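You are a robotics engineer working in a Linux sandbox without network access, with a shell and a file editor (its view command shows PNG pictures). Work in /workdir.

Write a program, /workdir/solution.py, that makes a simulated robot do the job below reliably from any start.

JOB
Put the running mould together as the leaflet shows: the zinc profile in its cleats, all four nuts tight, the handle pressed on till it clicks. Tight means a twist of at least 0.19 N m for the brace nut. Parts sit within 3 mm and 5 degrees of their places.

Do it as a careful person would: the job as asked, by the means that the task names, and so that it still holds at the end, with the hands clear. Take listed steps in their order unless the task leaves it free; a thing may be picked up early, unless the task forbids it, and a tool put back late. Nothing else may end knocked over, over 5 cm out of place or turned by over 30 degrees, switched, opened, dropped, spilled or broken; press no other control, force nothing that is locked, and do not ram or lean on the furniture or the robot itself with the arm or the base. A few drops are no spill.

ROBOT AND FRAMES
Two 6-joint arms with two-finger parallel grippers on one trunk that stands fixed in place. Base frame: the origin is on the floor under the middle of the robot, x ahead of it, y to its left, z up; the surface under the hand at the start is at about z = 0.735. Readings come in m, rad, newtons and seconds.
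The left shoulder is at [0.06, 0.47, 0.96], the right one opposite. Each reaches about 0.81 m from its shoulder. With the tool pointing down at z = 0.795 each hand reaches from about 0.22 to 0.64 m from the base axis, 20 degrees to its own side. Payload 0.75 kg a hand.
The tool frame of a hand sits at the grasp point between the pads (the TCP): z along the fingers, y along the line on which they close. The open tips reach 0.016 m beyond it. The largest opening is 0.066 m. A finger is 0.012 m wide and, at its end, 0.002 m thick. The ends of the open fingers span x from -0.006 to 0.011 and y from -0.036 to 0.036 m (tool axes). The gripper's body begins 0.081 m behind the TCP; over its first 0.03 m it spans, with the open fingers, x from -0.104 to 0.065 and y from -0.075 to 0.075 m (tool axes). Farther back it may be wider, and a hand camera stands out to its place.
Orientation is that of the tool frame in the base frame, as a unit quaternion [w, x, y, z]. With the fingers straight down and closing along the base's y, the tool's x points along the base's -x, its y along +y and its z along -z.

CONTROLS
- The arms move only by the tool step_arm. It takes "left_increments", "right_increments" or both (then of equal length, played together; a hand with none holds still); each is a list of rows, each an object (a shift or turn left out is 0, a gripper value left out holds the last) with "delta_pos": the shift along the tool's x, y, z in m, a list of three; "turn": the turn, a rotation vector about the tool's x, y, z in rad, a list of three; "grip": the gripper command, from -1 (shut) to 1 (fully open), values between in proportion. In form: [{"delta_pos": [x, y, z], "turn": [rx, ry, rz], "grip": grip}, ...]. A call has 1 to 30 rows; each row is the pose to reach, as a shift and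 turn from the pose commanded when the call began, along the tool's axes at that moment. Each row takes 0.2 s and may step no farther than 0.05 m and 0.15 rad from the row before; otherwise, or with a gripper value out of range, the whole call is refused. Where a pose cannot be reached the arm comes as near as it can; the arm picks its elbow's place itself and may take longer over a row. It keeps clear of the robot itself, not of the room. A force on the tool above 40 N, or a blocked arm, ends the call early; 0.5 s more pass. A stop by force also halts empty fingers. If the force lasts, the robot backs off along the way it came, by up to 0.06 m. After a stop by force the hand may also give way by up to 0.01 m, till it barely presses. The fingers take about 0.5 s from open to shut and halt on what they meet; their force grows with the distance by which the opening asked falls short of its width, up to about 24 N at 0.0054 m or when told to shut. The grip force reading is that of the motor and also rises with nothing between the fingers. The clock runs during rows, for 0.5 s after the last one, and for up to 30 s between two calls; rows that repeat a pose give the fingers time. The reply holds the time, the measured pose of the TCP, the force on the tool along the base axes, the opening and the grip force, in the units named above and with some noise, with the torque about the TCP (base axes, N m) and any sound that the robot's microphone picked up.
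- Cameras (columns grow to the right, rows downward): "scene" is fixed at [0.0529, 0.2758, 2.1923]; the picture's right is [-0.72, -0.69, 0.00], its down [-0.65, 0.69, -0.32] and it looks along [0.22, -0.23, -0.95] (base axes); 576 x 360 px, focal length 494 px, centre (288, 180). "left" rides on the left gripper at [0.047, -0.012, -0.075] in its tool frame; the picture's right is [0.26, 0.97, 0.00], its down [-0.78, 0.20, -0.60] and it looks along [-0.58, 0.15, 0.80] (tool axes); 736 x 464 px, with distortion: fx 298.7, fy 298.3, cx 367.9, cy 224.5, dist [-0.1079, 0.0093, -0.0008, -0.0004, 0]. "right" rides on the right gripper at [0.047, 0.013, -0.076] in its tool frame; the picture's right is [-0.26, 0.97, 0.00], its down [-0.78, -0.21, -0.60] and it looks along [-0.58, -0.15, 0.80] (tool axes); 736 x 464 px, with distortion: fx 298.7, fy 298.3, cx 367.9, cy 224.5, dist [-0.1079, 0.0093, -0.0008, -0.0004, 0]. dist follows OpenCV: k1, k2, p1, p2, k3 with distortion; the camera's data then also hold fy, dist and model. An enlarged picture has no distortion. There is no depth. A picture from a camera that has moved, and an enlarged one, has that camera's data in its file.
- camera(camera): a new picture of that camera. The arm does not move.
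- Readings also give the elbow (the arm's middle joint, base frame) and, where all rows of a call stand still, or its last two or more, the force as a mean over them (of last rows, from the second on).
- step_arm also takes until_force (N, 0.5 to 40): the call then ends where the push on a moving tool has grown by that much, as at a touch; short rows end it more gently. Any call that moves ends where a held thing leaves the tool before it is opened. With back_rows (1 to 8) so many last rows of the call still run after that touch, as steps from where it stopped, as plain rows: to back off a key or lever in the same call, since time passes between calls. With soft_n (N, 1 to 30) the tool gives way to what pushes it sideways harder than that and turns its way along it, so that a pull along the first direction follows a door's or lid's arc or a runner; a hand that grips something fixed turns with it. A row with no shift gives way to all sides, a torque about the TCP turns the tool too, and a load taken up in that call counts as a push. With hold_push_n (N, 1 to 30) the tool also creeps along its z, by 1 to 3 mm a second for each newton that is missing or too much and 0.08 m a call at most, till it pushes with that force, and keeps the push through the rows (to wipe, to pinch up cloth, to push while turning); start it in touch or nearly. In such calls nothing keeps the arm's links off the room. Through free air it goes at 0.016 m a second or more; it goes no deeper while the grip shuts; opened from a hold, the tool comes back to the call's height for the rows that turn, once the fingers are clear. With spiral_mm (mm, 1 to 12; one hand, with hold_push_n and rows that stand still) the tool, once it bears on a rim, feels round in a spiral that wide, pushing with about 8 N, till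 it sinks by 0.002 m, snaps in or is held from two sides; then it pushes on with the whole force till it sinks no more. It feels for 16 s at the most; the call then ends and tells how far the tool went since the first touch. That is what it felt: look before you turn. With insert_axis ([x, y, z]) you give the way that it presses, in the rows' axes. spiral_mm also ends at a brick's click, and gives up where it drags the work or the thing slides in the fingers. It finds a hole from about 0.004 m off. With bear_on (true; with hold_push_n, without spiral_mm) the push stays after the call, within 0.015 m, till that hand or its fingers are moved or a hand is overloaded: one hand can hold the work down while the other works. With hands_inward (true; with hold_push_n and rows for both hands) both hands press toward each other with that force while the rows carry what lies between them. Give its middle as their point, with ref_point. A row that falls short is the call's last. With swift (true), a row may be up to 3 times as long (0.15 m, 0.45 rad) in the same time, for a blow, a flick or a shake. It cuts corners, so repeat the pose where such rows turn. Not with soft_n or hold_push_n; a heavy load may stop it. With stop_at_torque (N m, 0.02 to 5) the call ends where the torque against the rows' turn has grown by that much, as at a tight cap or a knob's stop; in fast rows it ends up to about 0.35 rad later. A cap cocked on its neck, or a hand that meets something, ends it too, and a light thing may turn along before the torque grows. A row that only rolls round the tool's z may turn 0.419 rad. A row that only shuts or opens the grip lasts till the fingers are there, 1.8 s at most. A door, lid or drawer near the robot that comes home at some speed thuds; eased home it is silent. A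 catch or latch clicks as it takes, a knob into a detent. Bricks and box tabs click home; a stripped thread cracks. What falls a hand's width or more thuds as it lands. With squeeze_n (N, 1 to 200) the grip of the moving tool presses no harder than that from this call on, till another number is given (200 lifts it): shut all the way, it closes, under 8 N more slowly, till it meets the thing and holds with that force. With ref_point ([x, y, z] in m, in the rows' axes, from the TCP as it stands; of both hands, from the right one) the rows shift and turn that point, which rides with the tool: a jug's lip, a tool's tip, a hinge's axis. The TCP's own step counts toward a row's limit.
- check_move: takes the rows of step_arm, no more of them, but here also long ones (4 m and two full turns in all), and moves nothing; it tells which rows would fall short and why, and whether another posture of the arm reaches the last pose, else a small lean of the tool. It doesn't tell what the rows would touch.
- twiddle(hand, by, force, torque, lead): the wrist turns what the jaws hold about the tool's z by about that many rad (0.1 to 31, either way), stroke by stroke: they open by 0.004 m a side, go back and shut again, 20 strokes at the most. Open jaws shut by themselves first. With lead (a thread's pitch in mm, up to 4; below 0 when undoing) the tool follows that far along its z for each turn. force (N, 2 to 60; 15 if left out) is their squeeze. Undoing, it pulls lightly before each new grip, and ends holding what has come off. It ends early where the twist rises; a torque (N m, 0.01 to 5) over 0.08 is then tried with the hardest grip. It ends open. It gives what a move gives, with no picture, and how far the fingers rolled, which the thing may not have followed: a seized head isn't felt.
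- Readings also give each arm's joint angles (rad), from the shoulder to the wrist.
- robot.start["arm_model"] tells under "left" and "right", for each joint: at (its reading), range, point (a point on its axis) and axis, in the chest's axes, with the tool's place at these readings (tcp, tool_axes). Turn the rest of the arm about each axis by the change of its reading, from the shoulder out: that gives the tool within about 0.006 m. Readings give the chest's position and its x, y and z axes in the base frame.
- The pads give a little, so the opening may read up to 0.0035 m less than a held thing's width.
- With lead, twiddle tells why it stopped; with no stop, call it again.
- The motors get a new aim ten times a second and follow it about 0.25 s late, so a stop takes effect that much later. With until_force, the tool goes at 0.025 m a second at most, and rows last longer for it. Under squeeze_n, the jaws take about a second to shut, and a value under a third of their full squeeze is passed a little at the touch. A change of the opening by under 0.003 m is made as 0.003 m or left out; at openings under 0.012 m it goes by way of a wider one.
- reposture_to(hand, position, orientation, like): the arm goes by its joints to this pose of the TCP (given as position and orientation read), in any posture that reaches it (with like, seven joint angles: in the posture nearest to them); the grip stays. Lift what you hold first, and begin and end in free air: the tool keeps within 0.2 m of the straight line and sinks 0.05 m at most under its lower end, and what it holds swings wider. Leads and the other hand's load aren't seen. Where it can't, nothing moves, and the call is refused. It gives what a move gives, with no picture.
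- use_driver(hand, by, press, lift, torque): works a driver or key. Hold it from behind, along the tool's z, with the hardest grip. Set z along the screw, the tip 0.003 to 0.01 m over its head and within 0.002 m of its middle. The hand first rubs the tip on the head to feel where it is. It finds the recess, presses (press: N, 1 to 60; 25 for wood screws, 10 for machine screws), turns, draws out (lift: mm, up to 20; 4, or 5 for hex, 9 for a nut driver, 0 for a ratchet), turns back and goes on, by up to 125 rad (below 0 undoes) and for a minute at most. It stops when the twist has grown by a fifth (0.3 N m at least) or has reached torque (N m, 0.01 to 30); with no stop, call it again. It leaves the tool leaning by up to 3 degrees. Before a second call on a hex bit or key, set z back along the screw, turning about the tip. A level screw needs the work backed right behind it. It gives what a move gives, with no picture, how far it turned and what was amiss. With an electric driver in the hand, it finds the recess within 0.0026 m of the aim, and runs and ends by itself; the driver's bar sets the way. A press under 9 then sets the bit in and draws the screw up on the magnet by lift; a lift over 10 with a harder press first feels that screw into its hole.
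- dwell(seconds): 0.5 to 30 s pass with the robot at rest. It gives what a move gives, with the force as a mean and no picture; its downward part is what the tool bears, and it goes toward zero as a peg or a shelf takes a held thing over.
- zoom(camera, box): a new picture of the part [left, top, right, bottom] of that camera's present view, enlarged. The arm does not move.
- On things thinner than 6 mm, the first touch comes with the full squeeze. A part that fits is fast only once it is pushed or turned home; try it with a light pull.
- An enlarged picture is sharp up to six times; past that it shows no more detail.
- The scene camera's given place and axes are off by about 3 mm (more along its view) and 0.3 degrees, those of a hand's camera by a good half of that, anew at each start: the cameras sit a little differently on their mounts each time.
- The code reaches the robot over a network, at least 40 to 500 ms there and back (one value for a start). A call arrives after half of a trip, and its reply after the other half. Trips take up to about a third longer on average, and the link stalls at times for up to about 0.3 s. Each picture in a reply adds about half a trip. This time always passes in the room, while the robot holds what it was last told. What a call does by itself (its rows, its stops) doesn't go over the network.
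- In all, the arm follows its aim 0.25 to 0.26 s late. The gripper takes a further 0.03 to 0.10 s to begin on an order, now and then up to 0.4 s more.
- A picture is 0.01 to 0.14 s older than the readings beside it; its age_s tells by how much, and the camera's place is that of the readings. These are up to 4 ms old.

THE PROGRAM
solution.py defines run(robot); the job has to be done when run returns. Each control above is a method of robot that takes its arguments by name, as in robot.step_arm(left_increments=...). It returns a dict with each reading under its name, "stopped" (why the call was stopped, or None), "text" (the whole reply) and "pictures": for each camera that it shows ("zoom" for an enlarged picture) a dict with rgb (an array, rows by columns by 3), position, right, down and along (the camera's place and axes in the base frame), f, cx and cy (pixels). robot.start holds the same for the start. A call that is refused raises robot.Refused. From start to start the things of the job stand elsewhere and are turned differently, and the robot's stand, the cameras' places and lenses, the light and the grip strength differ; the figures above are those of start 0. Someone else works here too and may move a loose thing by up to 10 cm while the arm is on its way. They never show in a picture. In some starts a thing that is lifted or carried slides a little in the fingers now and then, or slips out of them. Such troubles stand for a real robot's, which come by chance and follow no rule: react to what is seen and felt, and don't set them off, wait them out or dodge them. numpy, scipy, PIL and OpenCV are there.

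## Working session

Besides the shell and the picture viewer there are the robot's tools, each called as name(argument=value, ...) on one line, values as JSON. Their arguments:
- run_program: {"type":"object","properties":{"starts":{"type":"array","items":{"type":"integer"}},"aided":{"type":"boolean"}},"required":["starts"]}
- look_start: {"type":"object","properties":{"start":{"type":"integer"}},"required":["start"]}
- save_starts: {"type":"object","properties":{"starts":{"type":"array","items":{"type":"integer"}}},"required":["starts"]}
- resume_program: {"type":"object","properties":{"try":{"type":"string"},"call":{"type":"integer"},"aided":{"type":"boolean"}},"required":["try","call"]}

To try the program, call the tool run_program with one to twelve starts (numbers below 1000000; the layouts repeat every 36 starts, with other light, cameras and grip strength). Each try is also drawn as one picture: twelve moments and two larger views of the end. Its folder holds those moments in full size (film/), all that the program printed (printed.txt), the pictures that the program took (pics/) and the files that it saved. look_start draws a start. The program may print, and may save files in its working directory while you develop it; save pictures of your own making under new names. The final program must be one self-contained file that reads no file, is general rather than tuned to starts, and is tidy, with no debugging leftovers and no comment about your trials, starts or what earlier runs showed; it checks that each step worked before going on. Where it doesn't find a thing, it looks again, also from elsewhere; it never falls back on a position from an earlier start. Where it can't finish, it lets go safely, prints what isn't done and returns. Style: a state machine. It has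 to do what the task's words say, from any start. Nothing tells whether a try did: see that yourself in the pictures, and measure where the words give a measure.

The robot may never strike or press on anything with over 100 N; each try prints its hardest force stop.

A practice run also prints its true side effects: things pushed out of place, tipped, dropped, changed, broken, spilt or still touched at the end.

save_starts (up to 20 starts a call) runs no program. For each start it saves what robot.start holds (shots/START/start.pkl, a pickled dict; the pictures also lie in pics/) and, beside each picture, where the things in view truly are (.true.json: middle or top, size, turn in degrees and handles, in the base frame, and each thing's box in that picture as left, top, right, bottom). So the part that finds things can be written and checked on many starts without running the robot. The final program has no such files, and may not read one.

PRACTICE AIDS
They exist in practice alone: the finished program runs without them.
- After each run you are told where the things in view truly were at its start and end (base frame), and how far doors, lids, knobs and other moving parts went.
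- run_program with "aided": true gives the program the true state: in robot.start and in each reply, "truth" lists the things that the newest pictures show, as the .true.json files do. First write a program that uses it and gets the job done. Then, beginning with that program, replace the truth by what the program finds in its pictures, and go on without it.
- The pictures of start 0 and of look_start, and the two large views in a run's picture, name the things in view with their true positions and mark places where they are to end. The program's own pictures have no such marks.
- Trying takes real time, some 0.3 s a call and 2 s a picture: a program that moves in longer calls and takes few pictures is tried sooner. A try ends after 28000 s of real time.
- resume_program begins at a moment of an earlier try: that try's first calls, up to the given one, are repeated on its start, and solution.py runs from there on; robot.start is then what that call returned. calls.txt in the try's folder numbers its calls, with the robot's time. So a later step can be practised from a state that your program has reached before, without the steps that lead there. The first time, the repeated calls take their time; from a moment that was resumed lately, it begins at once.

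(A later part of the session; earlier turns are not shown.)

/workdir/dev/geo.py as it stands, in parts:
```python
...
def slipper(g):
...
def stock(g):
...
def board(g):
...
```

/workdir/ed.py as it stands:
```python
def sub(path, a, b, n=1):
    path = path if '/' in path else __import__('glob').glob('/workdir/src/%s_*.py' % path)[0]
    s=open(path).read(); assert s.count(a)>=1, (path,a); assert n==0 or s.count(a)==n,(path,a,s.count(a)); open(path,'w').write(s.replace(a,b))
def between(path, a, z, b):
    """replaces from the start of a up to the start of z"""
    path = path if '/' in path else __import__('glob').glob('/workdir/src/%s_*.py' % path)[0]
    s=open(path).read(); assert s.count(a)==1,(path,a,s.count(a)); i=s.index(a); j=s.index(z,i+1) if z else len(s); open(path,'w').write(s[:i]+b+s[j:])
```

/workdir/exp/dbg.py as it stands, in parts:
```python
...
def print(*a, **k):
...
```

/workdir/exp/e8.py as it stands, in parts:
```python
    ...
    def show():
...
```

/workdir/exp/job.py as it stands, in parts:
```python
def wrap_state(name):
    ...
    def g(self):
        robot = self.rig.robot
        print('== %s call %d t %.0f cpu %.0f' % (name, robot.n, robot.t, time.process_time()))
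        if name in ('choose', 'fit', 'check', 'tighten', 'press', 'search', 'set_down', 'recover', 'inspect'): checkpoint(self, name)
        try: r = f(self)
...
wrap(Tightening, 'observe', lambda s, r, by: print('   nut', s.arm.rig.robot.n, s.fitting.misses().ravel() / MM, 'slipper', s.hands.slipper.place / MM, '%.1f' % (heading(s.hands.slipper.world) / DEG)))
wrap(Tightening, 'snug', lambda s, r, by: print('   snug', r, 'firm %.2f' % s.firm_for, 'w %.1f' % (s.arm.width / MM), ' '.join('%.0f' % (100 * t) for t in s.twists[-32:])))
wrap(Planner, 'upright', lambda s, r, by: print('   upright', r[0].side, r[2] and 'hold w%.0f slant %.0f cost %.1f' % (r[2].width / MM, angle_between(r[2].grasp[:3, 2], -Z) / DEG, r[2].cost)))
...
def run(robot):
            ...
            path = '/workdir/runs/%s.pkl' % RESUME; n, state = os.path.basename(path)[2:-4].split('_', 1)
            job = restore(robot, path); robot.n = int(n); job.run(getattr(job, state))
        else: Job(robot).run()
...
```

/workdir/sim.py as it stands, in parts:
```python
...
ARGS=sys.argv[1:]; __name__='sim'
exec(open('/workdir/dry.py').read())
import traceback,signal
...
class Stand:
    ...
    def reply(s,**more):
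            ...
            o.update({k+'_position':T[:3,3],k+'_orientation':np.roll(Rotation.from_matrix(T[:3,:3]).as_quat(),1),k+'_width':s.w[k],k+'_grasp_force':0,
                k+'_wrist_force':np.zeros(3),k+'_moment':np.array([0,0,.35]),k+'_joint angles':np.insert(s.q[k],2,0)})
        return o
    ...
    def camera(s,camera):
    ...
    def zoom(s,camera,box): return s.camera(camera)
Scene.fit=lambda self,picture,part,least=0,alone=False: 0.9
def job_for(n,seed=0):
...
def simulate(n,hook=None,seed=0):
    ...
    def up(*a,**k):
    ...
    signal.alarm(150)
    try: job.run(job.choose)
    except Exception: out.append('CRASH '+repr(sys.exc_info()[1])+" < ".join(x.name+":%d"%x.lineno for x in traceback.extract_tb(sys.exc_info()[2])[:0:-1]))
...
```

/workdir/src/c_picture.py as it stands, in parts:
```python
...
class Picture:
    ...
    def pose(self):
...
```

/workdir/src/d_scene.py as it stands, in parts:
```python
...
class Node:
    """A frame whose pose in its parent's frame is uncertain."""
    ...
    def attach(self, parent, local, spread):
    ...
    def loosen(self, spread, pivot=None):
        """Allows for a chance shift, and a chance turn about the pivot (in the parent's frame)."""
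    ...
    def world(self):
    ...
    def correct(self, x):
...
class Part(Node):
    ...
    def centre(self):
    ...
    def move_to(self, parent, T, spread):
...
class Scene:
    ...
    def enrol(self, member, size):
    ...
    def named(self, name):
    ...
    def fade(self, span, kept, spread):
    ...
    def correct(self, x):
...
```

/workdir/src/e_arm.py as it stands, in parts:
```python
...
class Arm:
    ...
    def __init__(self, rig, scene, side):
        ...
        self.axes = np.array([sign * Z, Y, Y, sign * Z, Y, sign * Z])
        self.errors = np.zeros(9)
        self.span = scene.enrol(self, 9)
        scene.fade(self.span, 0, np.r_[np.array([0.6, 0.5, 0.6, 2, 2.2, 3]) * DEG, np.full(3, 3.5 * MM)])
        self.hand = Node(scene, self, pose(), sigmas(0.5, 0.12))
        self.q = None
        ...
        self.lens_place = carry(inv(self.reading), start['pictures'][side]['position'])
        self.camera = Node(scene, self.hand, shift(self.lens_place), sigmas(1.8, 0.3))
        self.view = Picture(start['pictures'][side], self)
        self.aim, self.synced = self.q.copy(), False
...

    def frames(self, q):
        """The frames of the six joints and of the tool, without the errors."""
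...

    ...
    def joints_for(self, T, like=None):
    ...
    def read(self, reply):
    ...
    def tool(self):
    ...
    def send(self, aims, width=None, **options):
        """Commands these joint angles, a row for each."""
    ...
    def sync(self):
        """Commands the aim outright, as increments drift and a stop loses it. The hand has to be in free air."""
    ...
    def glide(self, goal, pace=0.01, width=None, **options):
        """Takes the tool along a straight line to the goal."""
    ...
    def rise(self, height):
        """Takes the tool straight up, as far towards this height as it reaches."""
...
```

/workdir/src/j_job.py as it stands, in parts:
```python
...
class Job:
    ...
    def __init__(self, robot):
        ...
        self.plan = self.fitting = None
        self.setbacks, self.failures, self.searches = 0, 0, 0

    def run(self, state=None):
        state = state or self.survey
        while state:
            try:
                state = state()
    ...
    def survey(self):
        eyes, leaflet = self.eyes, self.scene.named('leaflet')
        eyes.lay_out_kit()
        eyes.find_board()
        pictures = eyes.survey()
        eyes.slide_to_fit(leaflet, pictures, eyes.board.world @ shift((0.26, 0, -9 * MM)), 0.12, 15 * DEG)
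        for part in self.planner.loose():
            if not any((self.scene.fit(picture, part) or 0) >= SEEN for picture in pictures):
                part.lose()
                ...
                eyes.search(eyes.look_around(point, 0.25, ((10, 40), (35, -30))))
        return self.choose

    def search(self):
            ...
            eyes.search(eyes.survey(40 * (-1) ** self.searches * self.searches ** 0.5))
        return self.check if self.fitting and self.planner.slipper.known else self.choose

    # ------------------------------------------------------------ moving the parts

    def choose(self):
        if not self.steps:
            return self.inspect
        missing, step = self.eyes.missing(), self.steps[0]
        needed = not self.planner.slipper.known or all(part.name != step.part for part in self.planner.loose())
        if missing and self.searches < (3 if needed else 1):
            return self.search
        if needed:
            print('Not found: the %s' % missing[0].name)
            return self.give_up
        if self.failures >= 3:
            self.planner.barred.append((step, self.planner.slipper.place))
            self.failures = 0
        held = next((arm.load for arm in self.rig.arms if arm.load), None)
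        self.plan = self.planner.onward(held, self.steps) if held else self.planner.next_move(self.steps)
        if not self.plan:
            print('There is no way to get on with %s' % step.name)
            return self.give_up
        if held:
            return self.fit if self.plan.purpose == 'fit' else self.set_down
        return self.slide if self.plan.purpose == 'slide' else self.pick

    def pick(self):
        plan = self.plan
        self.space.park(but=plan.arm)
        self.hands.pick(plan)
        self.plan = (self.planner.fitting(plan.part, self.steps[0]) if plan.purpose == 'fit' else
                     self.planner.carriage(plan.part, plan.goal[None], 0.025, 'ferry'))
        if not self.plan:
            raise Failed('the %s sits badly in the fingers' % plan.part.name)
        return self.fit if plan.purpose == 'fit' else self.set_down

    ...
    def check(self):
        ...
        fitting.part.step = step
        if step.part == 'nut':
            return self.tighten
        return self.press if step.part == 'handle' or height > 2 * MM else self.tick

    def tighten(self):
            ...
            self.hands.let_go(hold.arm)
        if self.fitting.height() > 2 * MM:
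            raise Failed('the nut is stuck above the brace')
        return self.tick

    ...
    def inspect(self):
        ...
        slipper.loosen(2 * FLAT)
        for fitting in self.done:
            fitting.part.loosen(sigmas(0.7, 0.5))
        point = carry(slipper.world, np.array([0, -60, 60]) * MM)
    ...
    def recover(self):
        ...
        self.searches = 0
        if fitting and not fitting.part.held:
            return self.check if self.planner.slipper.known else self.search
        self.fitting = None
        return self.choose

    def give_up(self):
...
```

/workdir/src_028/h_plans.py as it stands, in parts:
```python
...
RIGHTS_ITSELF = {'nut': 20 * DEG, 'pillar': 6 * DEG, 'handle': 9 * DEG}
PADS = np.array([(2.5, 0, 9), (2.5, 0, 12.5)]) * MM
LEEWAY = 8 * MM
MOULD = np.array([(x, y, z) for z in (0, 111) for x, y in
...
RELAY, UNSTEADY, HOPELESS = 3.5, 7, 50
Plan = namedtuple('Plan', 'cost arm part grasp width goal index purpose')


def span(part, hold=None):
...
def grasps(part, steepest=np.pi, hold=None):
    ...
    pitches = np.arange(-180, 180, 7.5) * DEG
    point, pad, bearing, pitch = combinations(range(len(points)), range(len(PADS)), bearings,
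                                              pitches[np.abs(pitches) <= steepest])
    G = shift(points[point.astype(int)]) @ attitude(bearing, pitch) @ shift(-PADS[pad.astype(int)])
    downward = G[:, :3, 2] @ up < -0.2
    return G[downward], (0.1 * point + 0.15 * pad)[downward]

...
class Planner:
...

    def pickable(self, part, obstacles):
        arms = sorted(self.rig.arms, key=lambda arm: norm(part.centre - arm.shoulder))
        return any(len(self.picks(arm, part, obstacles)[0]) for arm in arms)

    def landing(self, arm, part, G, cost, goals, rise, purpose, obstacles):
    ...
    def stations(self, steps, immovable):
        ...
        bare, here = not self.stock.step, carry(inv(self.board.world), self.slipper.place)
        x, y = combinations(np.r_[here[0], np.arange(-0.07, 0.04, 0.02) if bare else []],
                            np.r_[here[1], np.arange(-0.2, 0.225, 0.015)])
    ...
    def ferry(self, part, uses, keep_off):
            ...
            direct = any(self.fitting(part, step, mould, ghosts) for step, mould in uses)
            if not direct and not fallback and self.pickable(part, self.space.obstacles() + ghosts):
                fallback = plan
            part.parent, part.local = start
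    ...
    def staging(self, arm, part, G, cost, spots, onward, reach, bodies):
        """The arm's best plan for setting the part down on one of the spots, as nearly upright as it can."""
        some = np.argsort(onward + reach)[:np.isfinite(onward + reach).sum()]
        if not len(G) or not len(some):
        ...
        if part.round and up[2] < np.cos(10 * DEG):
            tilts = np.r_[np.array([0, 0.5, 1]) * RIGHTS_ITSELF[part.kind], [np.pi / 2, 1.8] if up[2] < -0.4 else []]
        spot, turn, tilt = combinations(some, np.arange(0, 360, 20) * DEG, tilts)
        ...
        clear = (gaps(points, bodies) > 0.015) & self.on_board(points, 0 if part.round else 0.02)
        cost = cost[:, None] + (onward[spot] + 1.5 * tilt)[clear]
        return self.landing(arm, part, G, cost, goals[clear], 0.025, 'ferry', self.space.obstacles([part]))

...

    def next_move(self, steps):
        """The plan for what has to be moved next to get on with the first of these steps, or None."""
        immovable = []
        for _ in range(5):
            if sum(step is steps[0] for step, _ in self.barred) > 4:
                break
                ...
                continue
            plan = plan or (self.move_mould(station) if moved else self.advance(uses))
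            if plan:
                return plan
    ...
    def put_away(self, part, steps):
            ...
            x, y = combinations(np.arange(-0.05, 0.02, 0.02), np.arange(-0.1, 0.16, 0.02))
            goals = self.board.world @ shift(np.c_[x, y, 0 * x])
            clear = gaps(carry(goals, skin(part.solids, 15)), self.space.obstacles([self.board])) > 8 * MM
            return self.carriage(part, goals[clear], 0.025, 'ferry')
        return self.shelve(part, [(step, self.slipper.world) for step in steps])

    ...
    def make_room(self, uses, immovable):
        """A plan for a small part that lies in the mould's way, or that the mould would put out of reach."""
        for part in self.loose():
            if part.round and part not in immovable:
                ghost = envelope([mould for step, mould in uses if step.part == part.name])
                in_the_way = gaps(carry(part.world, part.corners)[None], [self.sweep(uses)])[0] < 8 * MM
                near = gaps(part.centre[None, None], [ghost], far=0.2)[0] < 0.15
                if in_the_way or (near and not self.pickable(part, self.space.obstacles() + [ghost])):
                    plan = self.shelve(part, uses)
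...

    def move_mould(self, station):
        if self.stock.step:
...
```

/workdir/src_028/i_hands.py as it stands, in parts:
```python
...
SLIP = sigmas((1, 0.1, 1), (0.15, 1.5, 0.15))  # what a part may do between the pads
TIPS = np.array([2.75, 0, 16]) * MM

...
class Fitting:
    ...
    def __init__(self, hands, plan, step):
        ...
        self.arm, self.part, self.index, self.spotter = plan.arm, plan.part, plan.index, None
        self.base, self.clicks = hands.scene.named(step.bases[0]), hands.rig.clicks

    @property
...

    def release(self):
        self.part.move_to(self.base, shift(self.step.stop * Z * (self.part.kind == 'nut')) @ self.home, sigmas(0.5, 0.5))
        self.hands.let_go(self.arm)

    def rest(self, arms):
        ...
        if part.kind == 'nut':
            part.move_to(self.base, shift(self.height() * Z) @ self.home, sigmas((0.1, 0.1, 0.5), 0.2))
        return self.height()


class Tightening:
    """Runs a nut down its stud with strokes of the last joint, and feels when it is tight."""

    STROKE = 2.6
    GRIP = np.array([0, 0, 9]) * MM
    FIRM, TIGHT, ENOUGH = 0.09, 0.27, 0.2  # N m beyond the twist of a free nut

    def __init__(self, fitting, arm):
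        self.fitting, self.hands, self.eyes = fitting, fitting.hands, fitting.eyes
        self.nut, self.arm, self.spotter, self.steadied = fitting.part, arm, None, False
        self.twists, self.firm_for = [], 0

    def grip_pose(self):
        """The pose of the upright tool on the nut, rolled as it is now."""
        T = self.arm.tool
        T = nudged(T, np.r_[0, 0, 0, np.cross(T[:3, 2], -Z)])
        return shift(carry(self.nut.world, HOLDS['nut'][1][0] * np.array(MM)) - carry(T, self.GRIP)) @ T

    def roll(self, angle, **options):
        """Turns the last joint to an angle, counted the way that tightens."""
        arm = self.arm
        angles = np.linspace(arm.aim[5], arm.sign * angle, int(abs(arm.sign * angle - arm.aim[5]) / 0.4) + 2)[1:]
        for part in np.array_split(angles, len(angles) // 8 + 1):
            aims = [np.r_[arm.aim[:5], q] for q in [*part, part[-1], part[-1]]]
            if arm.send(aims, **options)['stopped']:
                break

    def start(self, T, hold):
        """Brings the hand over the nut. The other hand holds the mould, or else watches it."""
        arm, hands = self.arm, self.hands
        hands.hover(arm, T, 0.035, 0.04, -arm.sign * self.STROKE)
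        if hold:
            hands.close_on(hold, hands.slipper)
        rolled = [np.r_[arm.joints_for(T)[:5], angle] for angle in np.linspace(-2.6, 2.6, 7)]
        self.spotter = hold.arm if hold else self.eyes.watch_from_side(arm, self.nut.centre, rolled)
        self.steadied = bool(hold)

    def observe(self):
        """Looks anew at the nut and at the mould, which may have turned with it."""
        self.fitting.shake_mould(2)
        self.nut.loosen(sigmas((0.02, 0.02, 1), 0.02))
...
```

```bash
cd /workdir && cat > /tmp/e3.py <<'EOF'
import sys; sys.path.insert(0,'/workdir')
from ed import *
# ---- arm
sub('e','''        self.errors = np.zeros(9)
        self.span = scene.enrol(self, 9)
        scene.fade(self.span, 0, np.r_[np.array([0.6, 0.5, 0.6, 2, 2.2, 3]) * DEG, np.full(3, 3.5 * MM)])
''','''        self.errors, self.span = np.zeros(9), scene.enrol(self, 9)
''')
sub('e','''        self.camera = Node(scene, self.hand, shift(self.lens_place), sigmas(1.8, 0.3))
''','''        self.camera = Node(scene, self.hand, pose(), np.zeros(6))
        self.forget()
''')
sub('e','''    def frames(self, q):''','''    def forget(self):
        """Takes the errors of the joints, of the shoulder's place and of the camera's mount to be unknown."""
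        self.correct(-self.errors)
        self.scene.fade(self.span, 0, np.r_[np.array([0.6, 0.5, 0.6, 2, 2.2, 3]) * DEG, np.full(3, 3.5 * MM)])
        self.camera.attach(self.hand, shift(self.lens_place), sigmas(1.8, 0.3))

    def frames(self, q):''')
# ---- fitting
sub('i','''        self.base, self.clicks = hands.scene.named(step.bases[0]), hands.rig.clicks
''','''        self.base, self.clicks, self.turned = hands.scene.named(step.bases[0]), hands.rig.clicks, 0
''')
sub('i','''    def release(self):
        self.part.move_to(self.base, shift(self.step.stop * Z * (self.part.kind == 'nut')) @ self.home, sigmas(0.5, 0.5))
        self.hands.let_go(self.arm)
''','''    def seat(self, spread):
        """Takes the part to be on its seat; a nut as far above it as it has not been turned down yet."""
        height = max(self.step.stop - PITCH * self.turned / (2 * np.pi), 0.3 * MM) if self.part.kind == 'nut' else 0
        self.part.move_to(self.base, shift(height * Z) @ self.home, spread)

    def release(self):
        self.seat(sigmas(0.5, 0.5))
        self.hands.let_go(self.arm)
''')
sub('i','''            part.move_to(self.base, shift(self.height() * Z) @ self.home, sigmas((0.1, 0.1, 0.5), 0.2))
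''','''            self.seat(sigmas(0.2, 0.1))
''')
sub('i','''TIPS = np.array''','''PITCH = 1 * MM
TIPS = np.array''')
between('i','''class Tightening:''',None,'''class Tightening:
    """Runs a nut down its stud with strokes of the last joint, and feels when it is tight."""

    STROKE = 2.6
    GRIP = np.array([0.7, 0, 9]) * MM
    FREE_RUN, LEAST_RUN = 35.5, 30  # rad that a nut can be turned fast, and that it takes at least to come down
    DRAG, FIRM, ENOUGH, TIGHT = 0.04, 0.09, 0.215, 0.27  # N m: the joint's own friction, and twists beyond that

    def __init__(self, fitting, arm):
        self.fitting, self.hands, self.eyes = fitting, fitting.hands, fitting.eyes
        self.nut, self.arm, self.spotter, self.steadied = fitting.part, arm, None, False
        self.twists, self.firm_for, self.escapes = [], 0, 0

    def grip_pose(self):
        """The pose of the upright tool on the nut, rolled as it is now."""
        T = self.arm.tool
        T = nudged(T, np.r_[0, 0, 0, np.cross(T[:3, 2], -Z)])
        return shift(carry(self.nut.world, HOLDS['nut'][1][0] * np.array(MM)) - carry(T, self.GRIP)) @ T

    def roll(self, angle, **options):
        """Turns the last joint to an angle, counted the way that tightens."""
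        arm = self.arm
        angles = np.linspace(arm.aim[5], arm.sign * angle, int(abs(arm.sign * angle - arm.aim[5]) / 0.4) + 2)[1:]
        for part in np.array_split(angles, len(angles) // 8 + 1):
            aims = [np.r_[arm.aim[:5], q] for q in [*part, part[-1], part[-1]]]
            if arm.send(aims, **options)['stopped']:
                break

    def turn(self, by, **options):
        """Turns the nut on, to the end of the stroke at most. Gives whether the fingers can go on with it."""
        arm, before = self.arm, self.arm.q[5]
        self.roll(min(arm.sign * arm.aim[5] + by, self.STROKE), **options)
        self.fitting.turned += arm.sign * (arm.q[5] - before)
        escaped = arm.width < span(self.nut) - 5 * MM
        self.escapes += escaped
        return arm.synced and not escaped and arm.sign * arm.aim[5] < self.STROKE - 0.03

    def start(self, T, hold):
        """Brings the hand over the nut. The other hand holds the mould, or else watches it."""
        arm, hands = self.arm, self.hands
        hands.hover(arm, T, 0.035, 0.04, -arm.sign * self.STROKE)
        if hold:
            hands.close_on(hold, hands.slipper)
        rolled = [np.r_[arm.joints_for(T)[:5], angle] for angle in np.linspace(-2.6, 2.6, 7)]
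        self.spotter = hold.arm if hold else self.eyes.watch_from_side(arm, self.nut.centre, rolled)
        self.steadied = bool(hold)

    def observe(self):
        """Looks anew at the nut and at the mould, which may have turned with it."""
        self.fitting.shake_mould(2)
        self.fitting.seat(sigmas((0.25, 0.25, 0.1), 0.05))
        pivot = carry(inv(self.hands.board.world), self.nut.place)
        self.hands.slipper.loosen(sigmas(0, (0, 0, 1 if self.steadied else 3)), pivot)
        if self.spotter:
            self.eyes.look(self.spotter, *([self.nut.centre, 0.05] if self.steadied else []))
        self.hands.check_mould([self.arm, self.spotter])

    def is_tight(self):
        """Whether three readings in a row have shown twist to spare, or just enough where the pads keep slipping."""
        twists = np.array([self.DRAG] * 3 + self.twists)
        twists -= np.median(twists[twists < self.DRAG + 0.07])
        peak = np.median([twists[2:], twists[1:-1], twists[:-2]], 0).max()
        return peak > (self.ENOUGH if self.firm_for > 0.8 or self.escapes > 1 else self.TIGHT)

    def snug(self):
        """Turns on in small steps until the nut is tight or the stroke ends."""
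        going = True
        while going and not self.is_tight():
            if self.firm_for > 2.4 or self.escapes > 3:
                raise Failed('the nut does not get tight')
            firm = bool(self.twists) and self.twists[-1] > self.DRAG + self.FIRM
            going = self.turn(0.08 if firm else 0.2)
            self.firm_for += 0.08 * firm
            self.twists.append(self.arm.moment[2])
            if firm and going and not self.steadied:
                self.observe()

    def stroke(self):
        """One stroke. Gives True once the nut is tight."""
        arm = self.arm
        self.observe()
        if arm.tool[2, 3] - self.grip_pose()[2, 3] > 6 * MM:
            self.hands.above(arm, self.grip_pose(), 0.015)
            arm.glide(shift(3 * MM * Z) @ self.grip_pose())
        arm.settle(self.grip_pose(), self.GRIP, 0.6 * MM, 6)
        arm.grip(0)
        if abs(arm.width - span(self.nut)) > 4 * MM:
            raise Failed('the fingers did not get hold of the nut')
        free = 0 if self.twists else self.FREE_RUN - self.fitting.turned
        if free <= 0 or self.turn(free, stop_at_torque=0.17):
            self.snug()
        if self.is_tight():
            return True
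        arm.grip(0.04)
        if not arm.synced:
            self.twists.append(self.DRAG)
            arm.rise(0.03)
            arm.sync()
        self.roll(-self.STROKE)
        return False
''')
# ---- planner
sub('h','''    def next_move(self, steps):
        """The plan for what has to be moved next to get on with the first of these steps, or None."""
''','''    def next_move(self, steps, seated):
        """The plan for getting on with the first of these steps, whose part may be on its seat already, or None."""
''')
sub('h','''            plan = plan or (self.move_mould(station) if moved else self.advance(uses))
''','''            plan = plan or (self.move_mould(station) if moved else FASTEN if seated else self.advance(uses))
''')
sub('h','''goal index purpose')
''','''goal index purpose')
FASTEN = Plan(0, None, None, None, 0, None, 0, 'fasten')
''')
# ---- job
sub('j','''        self.setbacks, self.failures, self.searches = 0, 0, 0

    def run(self, state=None):
        state = state or self.survey
''','''        self.setbacks, self.failures, self.searches = 0, 0, 0
        self.eyes.lay_out_kit()

    def run(self):
        state = self.choose
''')
sub('j','''        eyes.lay_out_kit()
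        eyes.find_board()
''','''        if self.setbacks:
            self.space.park()
        for arm in self.rig.arms:
            arm.forget()
        eyes.find_board()
''')
sub('j','''        for part in self.planner.loose():
            if not any(''','''        for part in self.planner.loose():
            if not part.held and not any(''')
sub('j','''        return self.check if self.fitting and self.planner.slipper.known else self.choose
''','''        return self.choose
''')
between('j','''    def choose(self):''','''    def pick(self):''','''    def choose(self):
        planner, fitting = self.planner, self.fitting
        if not planner.board.known:
            return self.survey
        if not self.steps:
            return self.inspect
        if fitting and not fitting.part.step and planner.slipper.known:
            return self.check
        missing, step = self.eyes.missing(), self.steps[0]
        needed = not planner.slipper.known or not (fitting or any(part.name == step.part for part in planner.loose()))
        if missing and self.searches < (3 if needed else 1):
            return self.search
        if needed:
            print('Not found: the %s' % (step.part if planner.slipper.known else 'slipper'))
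            return self.give_up
        if self.failures >= 3:
            planner.barred.append((step, planner.slipper.place))
            self.failures = 0
        held = next((arm.load for arm in self.rig.arms if arm.load), None)
        self.plan = planner.onward(held, self.steps) if held else planner.next_move(self.steps, bool(fitting))
        if not self.plan:
            print('There is no way to get on with %s' % step.name)
            return self.give_up
        if self.plan is FASTEN:
            return self.tighten if step.part == 'nut' else self.press
        if held:
            return self.fit if self.plan.purpose == 'fit' else self.set_down
        return self.slide if self.plan.purpose == 'slide' else self.pick

''')
sub('j','''        if step.part == 'nut':
            return self.tighten
        return self.press if step.part == 'handle' or height > 2 * MM else self.tick
''','''        return self.choose if step.part in ('nut', 'handle') or height > 2 * MM else self.tick
''')
sub('j','''        if self.fitting.height() > 2 * MM:
            raise Failed('the nut is stuck above the brace')
''','''        if self.fitting.turned < tightening.LEAST_RUN:
            raise Failed('the nut binds above the brace')
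''')
sub('j','''        if fitting and not fitting.part.held:
            return self.check if self.planner.slipper.known else self.search
        self.fitting = None
        return self.choose
''','''        if fitting:
            fitting.part.step = None
            self.fitting = None if fitting.part.held else fitting
        return self.choose
''')
sub('j','''        for fitting in self.done:
            seen = any(''','''        for fitting in (fitting for fitting in self.done if fitting.part.kind in ('zinc', 'nut', 'handle')):
            seen = any(''')
# ---- dev hooks
sub('/workdir/exp/job.py',"job.run(getattr(job, state))","job.resume = getattr(job, state); job.run()")
sub('/workdir/exp/job.py',"""        robot = self.rig.robot
        print('== %s""","""        robot = self.rig.robot
        if self.__dict__.get('resume'): return self.__dict__.pop('resume')
        print('== %s""")
sub('/workdir/exp/job.py',"'snug', lambda s, r, by: print('   snug', r, 'firm %.2f' % s.firm_for,","'snug', lambda s, r, by: print('   snug', s.is_tight(), 'turned %.1f firm %.2f' % (s.fitting.turned, s.firm_for),")
sub('/workdir/sim.py',"job.run(job.choose)","job.run()")
sub('/workdir/sim.py',"k+'_moment':np.array([0,0,.35])","k+'_moment':np.array([0,0,.35 if s.job.fitting and s.job.fitting.turned>37 else .04])")
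EOF
python /tmp/e3.py && OMP_NUM_THREADS=1 python sim.py 0 33 2>&1 | cut -c1-700
```

```text
0 10s calls 63 [sli:l>330,90] sto:r CRASH TypeError("<lambda>() got an unexpected keyword argument 'along'. Did you mean 'alone'?")absorb:210 < look:67 < check_mould:42 < rest:270 < check:157 < run:40
33 36s calls 126 [nut:r>340,-500] [han:r>518,-522] [sli:l>430,-65] [sli:r>430,-65] sto:r CRASH TypeError("<lambda>() got an unexpected keyword argument 'along'. Did you mean 'alone'?")absorb:210 < look:67 < check_mould:42 < rest:270 < check:157 < run:40
```

```bash
cd /workdir && sed -i 's/alone=False: 0.9/along=None: 0.9/' sim.py && (OMP_NUM_THREADS=1 python sim.py 0 33 2>&1 | cut -c1-700); grep -vE "pic |UNSETTLED" runs/028_start33/log.txt | cut -c1-170 | head -60; ls runs/028_start33/cp*
```

```text
0 32s calls 921 [sli:l>330,90] sto:r zin:r pil:l pil:l lon:l sho:l nut:l /lH26 nut:l /lH26 nut:r /rH18 nut:r /rH18 han:r /l OK
33 60s calls 941 [nut:r>340,-500] [han:r>518,-522] [sli:l>430,-65] [sli:r>430,-65] sto:r zin:r [SLIDE>430,-185] pil:r [pil:l>340,40] pil:r [lon:l>400,60] lon:r [sho:l>380,40] sho:r nut:r /rNOHOLD [SLIDE>430,-35] nut:r /lH26 nut:r /rH18 [SLIDE>430,-110] [SLIDE>430,-140] [SLIDE>430,-185] [SLIDE>430,-65] 
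   !There is no way to get on with a tight nut on the end stud 
  
== survey call 0 t 0 cpu 1
   [13] NEWPLACE leaflet [860. -18. 868.] -100.0 0
    board [501.7 -89.  748.5] tilt 0
    leaflet [842.1 -12.  867.3] tilt 0
    slipper [497.1 -18.9 797. ] tilt 0
    stock [ 588.9 -409.6  796.7] tilt 0
    zinc [ 509.2 -384.5  794.8] tilt 2
    long brace [596.  211.6 756.9] tilt 0
    short brace [536.1 211.4 757. ] tilt 0
    pillar [419.7 307.  775. ] tilt 0
    pillar [412.9  38.  774.5] tilt 0
    nut [ 458.  -153.8  751.7] tilt 0
    nut [ 542.6 -406.3  752. ] tilt 0
    nut [689.8 190.5 746.7] tilt 47
    nut [340.3 187.1 752. ] tilt 0
    handle [ 487.8 -255.6  757.5] tilt 82
== choose call 85 t 166 cpu 33
   PLAN ferry nut by right cost 0.2 from [ 458.  -153.8  743.7] tilt 0 to [ 343.2 -519.5  744. ] slants 0 0 w 66.1
== pick call 85 t 166 cpu 40
   closed pick 93 66.1 25.2
   PLAN ferry nut by right cost 0.0 from [ 458.  -156.4  787.7] tilt 3 to [ 343.2 -519.5  744. ] slants 0 2 w 24.1
== set_down call 95 t 193 cpu 41
== choose call 106 t 212 cpu 42
   PLAN ferry handle by right cost 3.2 from [ 507.8 -252.9  754.4] tilt 81 to [ 502.5 -522.2  745.8] slants 21 51 w 37.1
== pick call 106 t 212 cpu 47
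   closed pick 115 66.1 29.6
   PLAN ferry handle by right cost 1.7 from [ 506.9 -253.2  803.1] tilt 82 to [ 502.5 -522.2  745.8] slants 22 51 w 29.6
== set_down call 117 t 232 cpu 48
== choose call 128 t 250 cpu 49
There is no way to get on with the stock in the slipper's groove
== give_up call 128 t 250 cpu 63
Not done: the stock in the slipper's groove
Not done: the zinc profile in its cleats
Not done: a pillar on the far stud
Not done: a pillar on the near stud
Not done: the long brace on its studs
Not done: the short brace on its studs
Not done: a tight nut on the far stud
Not done: a tight nut on the near stud
Not done: a tight nut on the middle stud
Not done: a tight nut on the end stud
Not done: the handle pressed on its peg
END call 131 t 273 cpu 64 mem 262
runs/028_start33/cp106_choose.pkl
runs/028_start33/cp117_set_down.pkl
runs/028_start33/cp128_choose.pkl
runs/028_start33/cp85_choose.pkl
runs/028_start33/cp95_set_down.pkl
```

```bash
cd /workdir && cat > /tmp/t3.py <<'EOF'
import sys; A=sys.argv[1:]; sys.argv=sys.argv[:1]
exec(open('/workdir/sim.py').read())
for n in A:
    job,robot=job_for(int(n)); pl=job.planner
    print('== start',n,'board',pl.board.place/MM,'leaflet',job.scene.named('leaflet').place/MM)
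    for p in pl.loose():
        if p.round and (p.world[2,2]<.98 or not pl.pickable(p,job.space.obstacles())):
            s='%s %s axis %s'%(p.name,p.centre/MM,np.round(p.world[:3,2],2).tolist())
            for arm in job.rig.arms:
                G,c=grasps(p); st=pl.strain(arm,p.world@G,.035); G2,c2=pl.picks(arm,p,job.space.obstacles())
                phi=angle_between(G2[:,:3,2],-Z)/DEG if len(G2) else np.array([np.nan])
                s+=' | %s reach %d free %d phi %.0f..%.0f'%(arm.side[0],np.isfinite(st).sum(),len(G2),phi.min(),phi.max())
            print(s)
EOF
OMP_NUM_THREADS=1 python /tmp/t3.py 8 28 33 35 34 17 3 5 16 18 30 31 32
```

```text
== start 8 board [400. -40. 744.] leaflet [670. -40. 735.]
pillar [623. 205. 746.] axis [1.0, -0.05, 0.0] | l reach 112 free 32 phi 98..128 | r reach 0 free 0 phi nan..nan
handle [ 449.  -172.   758.4] axis [0.34, -0.93, 0.16] | l reach 0 free 0 phi nan..nan | r reach 72 free 26 phi 82..128
== start 28 board [400. 110. 744.] leaflet [670. 110. 735.]
pillar [629. 430. 746.] axis [1.0, 0.0, 0.0] | l reach 52 free 25 phi 82..120 | r reach 0 free 0 phi nan..nan
handle [390.  -42.  758.4] axis [-0.24, -0.96, 0.16] | l reach 40 free 20 phi 90..128 | r reach 50 free 7 phi 82..98
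== start 33 board [500. -90. 744.] leaflet [770. -90. 735.]
nut [689. 189. 747.] axis [0.79, 0.0, 0.62] | l reach 20 free 0 phi nan..nan | r reach 0 free 0 phi nan..nan
nut [ 541. -407.  752.] axis [0.0, 0.0, 1.0] | l reach 0 free 0 phi nan..nan | r reach 684 free 0 phi nan..nan
handle [ 486.  -256.   758.4] axis [-0.98, -0.14, 0.16] | l reach 0 free 0 phi nan..nan | r reach 36 free 21 phi 30..105
== start 35 board [500. -40. 744.] leaflet [770. -40. 735.]
nut [696.  240.  747.8] axis [1.0, 0.07, 0.0] | l reach 28 free 4 phi 120..120 | r reach 0 free 0 phi nan..nan
nut [ 539. -315.  752.] axis [0.0, 0.0, 1.0] | l reach 0 free 0 phi nan..nan | r reach 652 free 0 phi nan..nan
handle [ 605.  -212.   758.4] axis [0.61, -0.78, 0.16] | l reach 0 free 0 phi nan..nan | r reach 11 free 9 phi 98..112
== start 34 board [350.  10. 744.] leaflet [620.  10. 735.]
handle [ 268.  -148.   758.4] axis [-0.92, -0.35, 0.16] | l reach 0 free 0 phi nan..nan | r reach 76 free 24 phi 82..128
== start 17 board [400.  10. 744.] leaflet [670.  10. 735.]
handle [ 290.  -193.   758.4] axis [0.26, 0.95, 0.16] | l reach 11 free 3 phi 30..38 | r reach 54 free 36 phi 38..128
== start 3 board [450. 110. 744.] leaflet [720. 110. 735.]
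nut [260. 406. 746.] axis [-0.67, -0.0, 0.74] | l reach 22 free 3 phi 52..60 | r reach 0 free 0 phi nan..nan
handle [ 364.  -204.   758.4] axis [0.17, 0.97, 0.16] | l reach 0 free 0 phi nan..nan | r reach 73 free 30 phi 75..128
== start 5 board [550. 110. 744.] leaflet [820. 110. 735.]
nut [361. 225. 747.] axis [-0.82, -0.0, 0.57] | l reach 76 free 29 phi 7..67 | r reach 0 free 0 phi nan..nan
handle [ 456.  -145.   758.4] axis [-0.95, 0.26, 0.16] | l reach 0 free 0 phi nan..nan | r reach 60 free 36 phi 15..90
== start 16 board [400. -90. 744.] leaflet [670. -90. 735.]
nut [ 589. -436.  747.] axis [0.75, 0.0, 0.66] | l reach 0 free 0 phi nan..nan | r reach 20 free 6 phi 38..53
handle [ 357.  -312.   758.4] axis [0.31, 0.94, 0.16] | l reach 0 free 0 phi nan..nan | r reach 84 free 19 phi 30..82
== start 18 board [450. -90. 744.] leaflet [720. -90. 735.]
nut [ 645.  -353.   747.8] axis [0.99, 0.14, 0.0] | l reach 0 free 0 phi nan..nan | r reach 14 free 0 phi nan..nan
handle [ 398.  -270.   758.4] axis [0.84, -0.52, 0.16] | l reach 0 free 0 phi nan..nan | r reach 82 free 21 phi 82..128
== start 30 board [400. -40. 744.] leaflet [670. -40. 735.]
nut [334. 419. 745.] axis [0.0, 0.28, 0.96] | l reach 80 free 40 phi 0..53 | r reach 0 free 0 phi nan..nan
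handle [ 296.  -188.   758.4] axis [0.91, 0.39, 0.16] | l reach 0 free 0 phi nan..nan | r reach 60 free 24 phi 38..98
== start 31 board [500.  10. 744.] leaflet [770.  10. 735.]
nut [312. 145. 747.] axis [-0.78, -0.0, 0.63] | l reach 76 free 20 phi 30..68 | r reach 0 free 0 phi nan..nan
handle [ 396.  -132.   758.4] axis [-0.73, 0.66, 0.16] | l reach 28 free 13 phi 30..53 | r reach 80 free 41 phi 30..112
== start 32 board [450. -40. 744.] leaflet [720. -40. 735.]
pillar [341. 458. 746.] axis [-0.05, -1.0, 0.0] | l reach 252 free 104 phi 52..135 | r reach 0 free 0 phi nan..nan
nut [ 652.  -347.   747.8] axis [-0.99, -0.14, 0.0] | l reach 0 free 0 phi nan..nan | r reach 14 free 2 phi 82..82
handle [ 406.  -377.   758.4] axis [0.88, 0.45, 0.16] | l reach 0 free 0 phi nan..nan | r reach 32 free 8 phi 82..128
```

```bash
cd /workdir && cat > /tmp/e4.py <<'EOF'
import sys; sys.path.insert(0,'/workdir')
from ed import *
sub('h','''PADS = np.array([(2.5, 0, 9), (2.5, 0, 12.5)]) * MM
''','''LYING = {'nut': 90 * DEG, 'pillar': 90 * DEG, 'handle': 81 * DEG}
PADS = np.array([(2.5, 0, 9), (2.5, 0, 12.5), (6, 0, 13)]) * MM  # the last is for a nut that is hard to get at
''')
sub('h','''    point, pad, bearing, pitch = combinations(range(len(points)), range(len(PADS)), bearings,
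                                              pitches[np.abs(pitches) <= steepest])
''','''    pads = range(3 if part.kind == 'nut' and len(bearings) == 2 else 2)
    point, pad, bearing, pitch = combinations(range(len(points)), pads, bearings, pitches[np.abs(pitches) <= steepest])
''')
sub('h','(0.1 * point + 0.15 * pad)[downward]','(0.1 * point + 0.15 * pad ** 3)[downward]')
sub('h','''    def pickable(self, part, obstacles):
        arms = sorted(self.rig.arms, key=lambda arm: norm(part.centre - arm.shoulder))
        return any(len(self.picks(arm, part, obstacles)[0]) for arm in arms)
''','''    def pickable(self, part, obstacles, slant=np.pi):
        """Whether a hand can pick the part up in a grasp that is within this slant of the part's own vertical."""
        arms = sorted(self.rig.arms, key=lambda arm: norm(part.centre - arm.shoulder))
        return any(np.any(-self.picks(arm, part, obstacles)[0][:, 2, 2] >= np.cos(slant)) for arm in arms)

    def inward(self, points):
        """The level directions from these points to the nearer shoulder."""
        shoulders = np.where(points[..., 1:2] > 0, self.rig.left.shoulder, self.rig.right.shoulder)
        return unit((shoulders - points) * (1, 1, 0))
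''')
sub('h','''self.pickable(part, self.space.obstacles() + ghosts):
''','''self.pickable(part, self.space.obstacles() + ghosts, 50 * DEG):
''')
sub('h','''        """The arm's best plan for setting the part down on one of the spots, as nearly upright as it can."""
''','''        """The arm's best plan for setting the part down on one of the spots.

        A round part is to stand upright or, failing that, to lie with its top towards the robot.
        """
''')
sub('h','''np.r_[np.array([0, 0.5, 1]) * RIGHTS_ITSELF[part.kind], [np.pi / 2, 1.8] if up[2] < -0.4 else []]''','''np.r_[np.array([0, 0.5, 1]) * RIGHTS_ITSELF[part.kind], LYING[part.kind]]''')
sub('h','''        cost = cost[:, None] + (onward[spot] + 1.5 * tilt)[clear]
''','''        awkward = np.where(tilt < 1, 1.5 * tilt, RELAY + angle_between(goals[:, :3, 2], self.inward(spots[spot])))
        cost = cost[:, None] + (onward[spot] + awkward)[clear]
''')
sub('h','''        immovable = []
        for _ in range(5):
''','''        for part in self.loose():
            if part.kind == 'pillar' and part.world[:3, 2] @ self.inward(part.centre) < -0.2 and abs(part.world[2, 2]) < 0.2:
                part.local = part.local @ shift(2 * part.middle) @ spin(X, np.pi)  # either end may be its top
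        immovable = []
        for _ in range(5):
''')
sub('h','np.arange(-0.07, 0.04, 0.02) if bare','np.arange(-0.083, 0.04, 0.02) if bare')
EOF
python /tmp/e4.py; export OMP_NUM_THREADS=1; (python sim.py 8 28 34 17 > /tmp/a.txt 2>&1 & python sim.py 33 35 5 18 > /tmp/b.txt 2>&1; wait); cut -c1-600 /tmp/a.txt /tmp/b.txt
```

```text
8 34s calls 913 [sli:l>337,90] sto:r zin:r pil:l pil:l lon:l sho:l nut:l /lH26 nut:r /lH26 nut:r /rH18 nut:l /rH18 han:r /l OK
28 47s calls 961 [nut:r>400,-300] [han:l>356,247] [sli:l>337,90] sto:r zin:r pil:l pil:l lon:l sho:l nut:l /lH26 nut:l /lH26 nut:r /rH18 nut:r /rH18 han:l /l OK
34 33s calls 940 [han:r>520,-202] [sli:l>327,80] sto:r zin:r pil:l pil:l lon:l sho:l nut:l /lH26 nut:r /lH26 nut:r /rH18 nut:r /rH18 han:r /l OK
17 36s calls 934 [sli:l>337,80] sto:r zin:r pil:l pil:l lon:l sho:l nut:l /lH26 nut:l /lH26 nut:r /rH18 nut:r /rH18 [han:r>559,-293] han:r /l OK
33 31s calls 45 [nut:r>360,-520] [han:r>521,-503] 
   !There is no way to get on with the stock in the slipper's groove 
  
35 49s calls 1059 [pil:l>340,310] [nut:l>440,390] [nut:r>340,-150] [sli:l>417,15] sto:r zin:r [SLIDE>417,150] pil:l pil:l lon:l sho:l nut:l /lH26 nut:r /lH26 [SLIDE>417,45] nut:r /rH18 [nut:l>408,347] nut:l /rH18 [han:r>540,-470] han:r /l OK
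5 56s calls 1071 [nut:l>389,542] [nut:r>410,-320] [han:r>387,-199] [sli:l>467,45] sto:r zin:r [SLIDE>467,210] pil:l pil:l lon:l sho:l nut:l /lH26 nut:l /lH26 [SLIDE>467,0] nut:r /rH18 nut:r /rH18 [SLIDE>467,165] [han:r>390,-40] han:l /l OK
18 41s calls 971 [pil:l>310,300] [nut:l>510,340] [sli:r>367,10] sto:r zin:r [SLIDE>367,100] pil:l pil:r lon:l sho:l nut:l /lH26 nut:r /lH26 nut:l /rH18 nut:r /rH18 han:r /l OK
```

```bash
cd /workdir && cat > /tmp/t4.py <<'EOF'
import sys; A=sys.argv[1:]; sys.argv=sys.argv[:1]
exec(open('/workdir/sim.py').read())
st=Planner.stations; mr=Planner.make_room; mm=Planner.move_mould; ad=Planner.advance
def w(name,f,show):
    def g(self,*a):
        r=f(self,*a); _p('  ',name,show(self,a,r)); return r
    setattr(Planner,name,g)
w('stations',st,lambda s,a,r:' '.join('%.0f,%.0f'%tuple(T[:2,3]/MM) for T in r))
sh=lambda s,a,r: r and (r.purpose,r.part.name,r.arm.side,r.goal[:3,3]/MM,round(r.cost,1))
for n,f in (('make_room',mr),('move_mould',mm),('advance',ad)): w(n,f,sh)
simulate(int(A[0]))
EOF
OMP_NUM_THREADS=1 python /tmp/t4.py 33 | cut -c1-200
```

```text
   stations 417,-200 417,-200 417,-200 417,-200 417,-200 417,-200 417,-200 417,-35 417,-35 417,-35 417,-35
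   make_room ('ferry', 'nut', 'right', array([ 360., -520.,  744.]), np.float64(0.2))
   stations 417,-200 417,-200 417,-200 417,-200 417,-200 417,-200 417,-200 417,-35 417,-35 417,-35 417,-35
   make_room ('ferry', 'handle', 'right', array([ 520.6, -503.2,  745.7]), np.float64(3.1))
   stations 417,-200 417,-200 417,-200 417,-200 417,-200 417,-200 417,-200 417,-35 417,-35 417,-35 417,-35
   make_room None
   move_mould None
   stations 417,-170 417,-170 417,-170 417,-170 417,-170 417,-170 417,-170 417,-35 417,-35 417,-35 417,-35
   make_room None
   move_mould None
   stations 417,-140 417,-140 417,-140 417,-140 417,-140 417,-140 417,-140 417,-35 417,-35 417,-35 417,-35
   make_room None
   move_mould None
   stations 417,-110 417,-200 417,-200 417,-200 417,-200 417,-200 417,-200 417,-35 417,-35 417,-35 417,-35
   make_room None
   move_mould None
   stations 417,-80 417,-200 417,-200 417,-200 417,-200 417,-200 417,-200 417,-35 417,-35 417,-35 417,-35
   make_room None
   move_mould None
33 28s calls 45 [nut:r>360,-520] [han:r>521,-503] 
   !There is no way to get on with the stock in the slipper's groove 
  
```

```bash
cd /workdir && cat > /tmp/e5.py <<'EOF'
import sys; sys.path.insert(0,'/workdir')
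from ed import *
between('h','''    def move_mould(self, station):''',None,'''    def unblock(self, parts, attempt, uses):
        """The plan that the attempt gives for one of the parts, or one that takes away a small part that hinders it."""
        plan = cheapest(attempt(part) for part in parts)
        for part, other in itertools.product(parts, self.loose()):
            if not plan and other.round and other not in parts and norm(other.centre - part.centre) < part.radius + 0.19:
                other.known = False
                hinders = attempt(part)
                other.known = True
                plan = hinders and self.shelve(other, uses, [part.body])
        return plan

    def lift_slipper(self, goals):
        clear = gaps(carry(goals, skin(self.slipper.solids, 15)), self.space.obstacles([self.board, self.slipper])) > 6 * MM
        return self.carriage(self.slipper, goals[clear], 0.025, 'ferry')

    def move_mould(self, uses):
        """A plan that takes the mould to its next station. The bare slipper may go part of the way first."""
        station = uses[0][1]
        way = station[:3, 3] - self.slipper.place
        if self.stock.step:
            goals = shift([way]) @ self.stock.world
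            return self.unblock([self.stock], lambda stock: self.carriage(stock, goals, 0.025, 'slide'), uses)
        plan = self.unblock([self.slipper], lambda _: self.lift_slipper(station[None]), uses)
        if not plan and abs(way[1]) > 0.06 and self.slipper.ferried < 2:
            plan = self.lift_slipper(shift(np.outer((-0.3, -0.45, -0.6), way * Y)) @ station)
        return plan

    def advance(self, uses):
        """A plan that fits the next part; or brings it nearer; or takes away what keeps the hand from it."""
        step = uses[0][0]
        parts = [part for part in self.loose() if part.name == step.part]

        def attempt(part):
            return self.fitting(part, step) or (part.kind not in ('stock', 'zinc') and self.shelve(part, uses))

        return cheapest(self.fitting(part, step) for part in parts) or self.unblock(parts, attempt, uses)
''')
sub('h','self.move_mould(station) if moved','self.move_mould(uses) if moved')
sub('h','''            goals = self.board.world @ shift(np.c_[x, y, 0 * x])
            clear = gaps(carry(goals, skin(part.solids, 15)), self.space.obstacles([self.board])) > 8 * MM
            return self.carriage(part, goals[clear], 0.025, 'ferry')
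''','''            return self.lift_slipper(self.board.world @ shift(np.c_[x, y, 0 * x]))
''')
EOF
python /tmp/e5.py; export OMP_NUM_THREADS=1; python /tmp/t4.py 33 | cut -c1-600
```

```text
   stations 417,-200 417,-200 417,-200 417,-200 417,-200 417,-200 417,-200 417,-35 417,-35 417,-35 417,-35
   make_room ('ferry', 'nut', 'right', array([ 360., -520.,  744.]), np.float64(0.2))
   stations 417,-200 417,-200 417,-200 417,-200 417,-200 417,-200 417,-200 417,-35 417,-35 417,-35 417,-35
   make_room ('ferry', 'handle', 'right', array([ 520.6, -503.2,  745.7]), np.float64(3.1))
   stations 417,-200 417,-200 417,-200 417,-200 417,-200 417,-200 417,-200 417,-35 417,-35 417,-35 417,-35
   make_room None
   move_mould None
   stations 417,-170 417,-170 417,-170 417,-170 417,-170 417,-170 417,-170 417,-35 417,-35 417,-35 417,-35
   make_room None
   move_mould None
   stations 417,-140 417,-140 417,-140 417,-140 417,-140 417,-140 417,-140 417,-35 417,-35 417,-35 417,-35
   make_room None
   move_mould None
   stations 417,-110 417,-200 417,-200 417,-200 417,-200 417,-200 417,-200 417,-35 417,-35 417,-35 417,-35
   make_room None
   move_mould None
   stations 417,-80 417,-200 417,-200 417,-200 417,-200 417,-200 417,-200 417,-35 417,-35 417,-35 417,-35
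   make_room None
   move_mould None
33 35s calls 45 [nut:r>360,-520] [han:r>521,-503] 
   !There is no way to get on with the stock in the slipper's groove 
  
```

```bash
cd /workdir && cat > /tmp/t5.py <<'EOF'
import sys; A=sys.argv[1:]; sys.argv=sys.argv[:1]
exec(open('/workdir/sim.py').read())
job,robot=job_for(33); pl=job.planner; s=pl.slipper
for p in pl.loose():
    if p.round and abs(p.centre[1]+.2)<.08: p.known=False
for arm in job.rig.arms:
    G,c=pl.picks(arm,s,job.space.obstacles()); print(arm.side,len(G),[(round(g[0,3]/MM),round(np.degrees(np.arcsin(g[0,2]))),round(g[0,0])) for g in G[np.argsort(c)][::3]])
for x in (.417,.437):
  for y in (-.2,-.15,-.1,-.065,-.02):
    T=shift((x,y,.744)); p=pl.lift_slipper(T[None]); 
    print(x,y,p and (p.arm.side,round(p.cost,1)), gaps(carry(T[None],skin(s.solids,15)),job.space.obstacles([pl.board,s])))
EOF
OMP_NUM_THREADS=1 python /tmp/t5.py | cut -c1-400
```

```text
left 1 [(-78, 53, -1)]
right 1 [(-78, 53, -1)]
0.417 -0.2 None [0.]
0.417 -0.15 None [0.]
0.417 -0.1 None [0.]
0.417 -0.065 None [0.]
0.417 -0.02 None [0.]
0.437 -0.2 None [0.]
0.437 -0.15 None [0.]
0.437 -0.1 None [0.]
0.437 -0.065 ('left', np.float64(4.9)) [0.]
0.437 -0.02 ('left', np.float64(4.5)) [0.]
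```

```bash
cd /workdir && cat > /tmp/e6.py <<'EOF'
import sys; sys.path.insert(0,'/workdir')
from ed import *
between('h','''        if not plan and abs(way[1]) > 0.06''','''    def advance(''','''        for back in sorted(way * combinations((0, 0.3, 0.6), (0, 0.25, 0.5, 0.75), [0]).T, key=norm)[1:]:
            if not plan and norm(way - back) > 0.04 and self.slipper.ferried < 2:
                plan = self.lift_slipper(shift([-back]) @ station)
        return plan

''')
EOF
python /tmp/e6.py; export OMP_NUM_THREADS=1; python /tmp/t4.py 33 | grep -v "make_room None" | cut -c1-600 | tail -42
```

```text
   stations 417,-200 417,-200 417,-200 417,-200 417,-200 417,-200 417,-200 417,-35 417,-35 417,-35 417,-35
   move_mould ('ferry', 'slipper', 'right', array([ 463.5, -200. ,  744. ]), np.float64(4.5))
   stations 417,-200 417,-200 417,-200 417,-200 417,-200 417,-200 417,-200 417,-35 417,-35 417,-35 417,-35
   move_mould ('ferry', 'slipper', 'right', array([ 417., -200.,  744.]), np.float64(0.8))
   stations 417,-200 417,-200 417,-200 417,-200 417,-200 417,-200 417,-200 417,-35 417,-35 417,-35 417,-35
   advance ('fit', 'stock', 'right', array([ 417., -200.,  744.]), np.float64(0.0))
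   stations 417,-200 417,-200 417,-200 417,-200 417,-200 417,-200 417,-35 417,-35 417,-35 417,-35
   advance ('fit', 'zinc', 'right', array([ 406.4, -300. ,  766. ]), np.float64(0.2))
   stations 417,-200 417,-200 417,-200 417,-200 417,-200 417,-35 417,-35 417,-35 417,-35
   advance ('fit', 'pillar', 'right', array([ 517. , -200. ,  767.6]), np.float64(1.0))
   stations 417,-200 417,-200 417,-200 417,-200 417,-35 417,-35 417,-35 417,-35
   advance ('ferry', 'pillar', 'left', array([340.,  40., 744.]), np.float64(0.7))
   stations 417,-200 417,-200 417,-200 417,-200 417,-35 417,-35 417,-35 417,-35
   advance ('fit', 'pillar', 'right', array([ 317. , -200. ,  767.6]), np.float64(0.5))
   stations 417,-200 417,-200 417,-200 417,-35 417,-35 417,-35 417,-35
   advance ('ferry', 'long brace', 'left', array([400.,  60., 744.]), np.float64(2.8))
   stations 417,-200 417,-200 417,-200 417,-35 417,-35 417,-35 417,-35
   advance ('fit', 'long brace', 'right', array([ 367. , -279. ,  828.3]), np.float64(2.4))
   stations 417,-200 417,-200 417,-35 417,-35 417,-35 417,-35
   advance ('ferry', 'short brace', 'left', array([380.,  40., 744.]), np.float64(1.3))
   stations 417,-200 417,-200 417,-35 417,-35 417,-35 417,-35
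   advance ('fit', 'short brace', 'right', array([ 467. , -250. ,  828.3]), np.float64(1.6))
   stations 417,-200 417,-35 417,-35 417,-35 417,-35
   advance ('fit', 'nut', 'right', array([ 517. , -200. ,  844.6]), np.float64(0.2))
   stations 417,-200 417,-35 417,-35 417,-35 417,-35
   stations 417,-35 417,-35 417,-35 417,-35
   move_mould ('slide', 'stock', 'right', array([417., -35., 744.]), np.float64(0.6))
   stations 417,-35 417,-35 417,-35 417,-35
   advance ('fit', 'nut', 'right', array([316.9, -34.9, 844.6]), np.float64(0.2))
   stations 417,-35 417,-35 417,-35 417,-35
   stations 417,-35 417,-35 417,-35
   advance ('fit', 'nut', 'right', array([ 416.9, -134.9,  844.6]), np.float64(3.6))
   stations 417,-35 417,-35 417,-35
   stations 417,-35 417,-35
   advance ('ferry', 'nut', 'left', array([341.4,  72.1, 756.8]), np.float64(7.6))
   stations 417,-35 417,-35
   advance ('fit', 'nut', 'left', array([ 416.9, -192.9,  844.6]), np.float64(5.7))
   stations 417,-35 417,-35
   stations 417,-35
   advance ('fit', 'handle', 'right', array([416.9, -29.4, 832.7]), np.float64(0.4))
   stations 417,-35
33 52s calls 1078 [nut:r>360,-520] [han:r>521,-503] [sli:r>463,-200] [sli:r>417,-200] sto:r zin:r pil:r [pil:l>340,40] pil:r [lon:l>400,60] lon:r [sho:l>380,40] sho:r nut:r /rNOHOLD [SLIDE>417,-35] nut:r /lH26 nut:r /rH18 [nut:l>341,72] nut:l /rH18 han:r /r OK
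```

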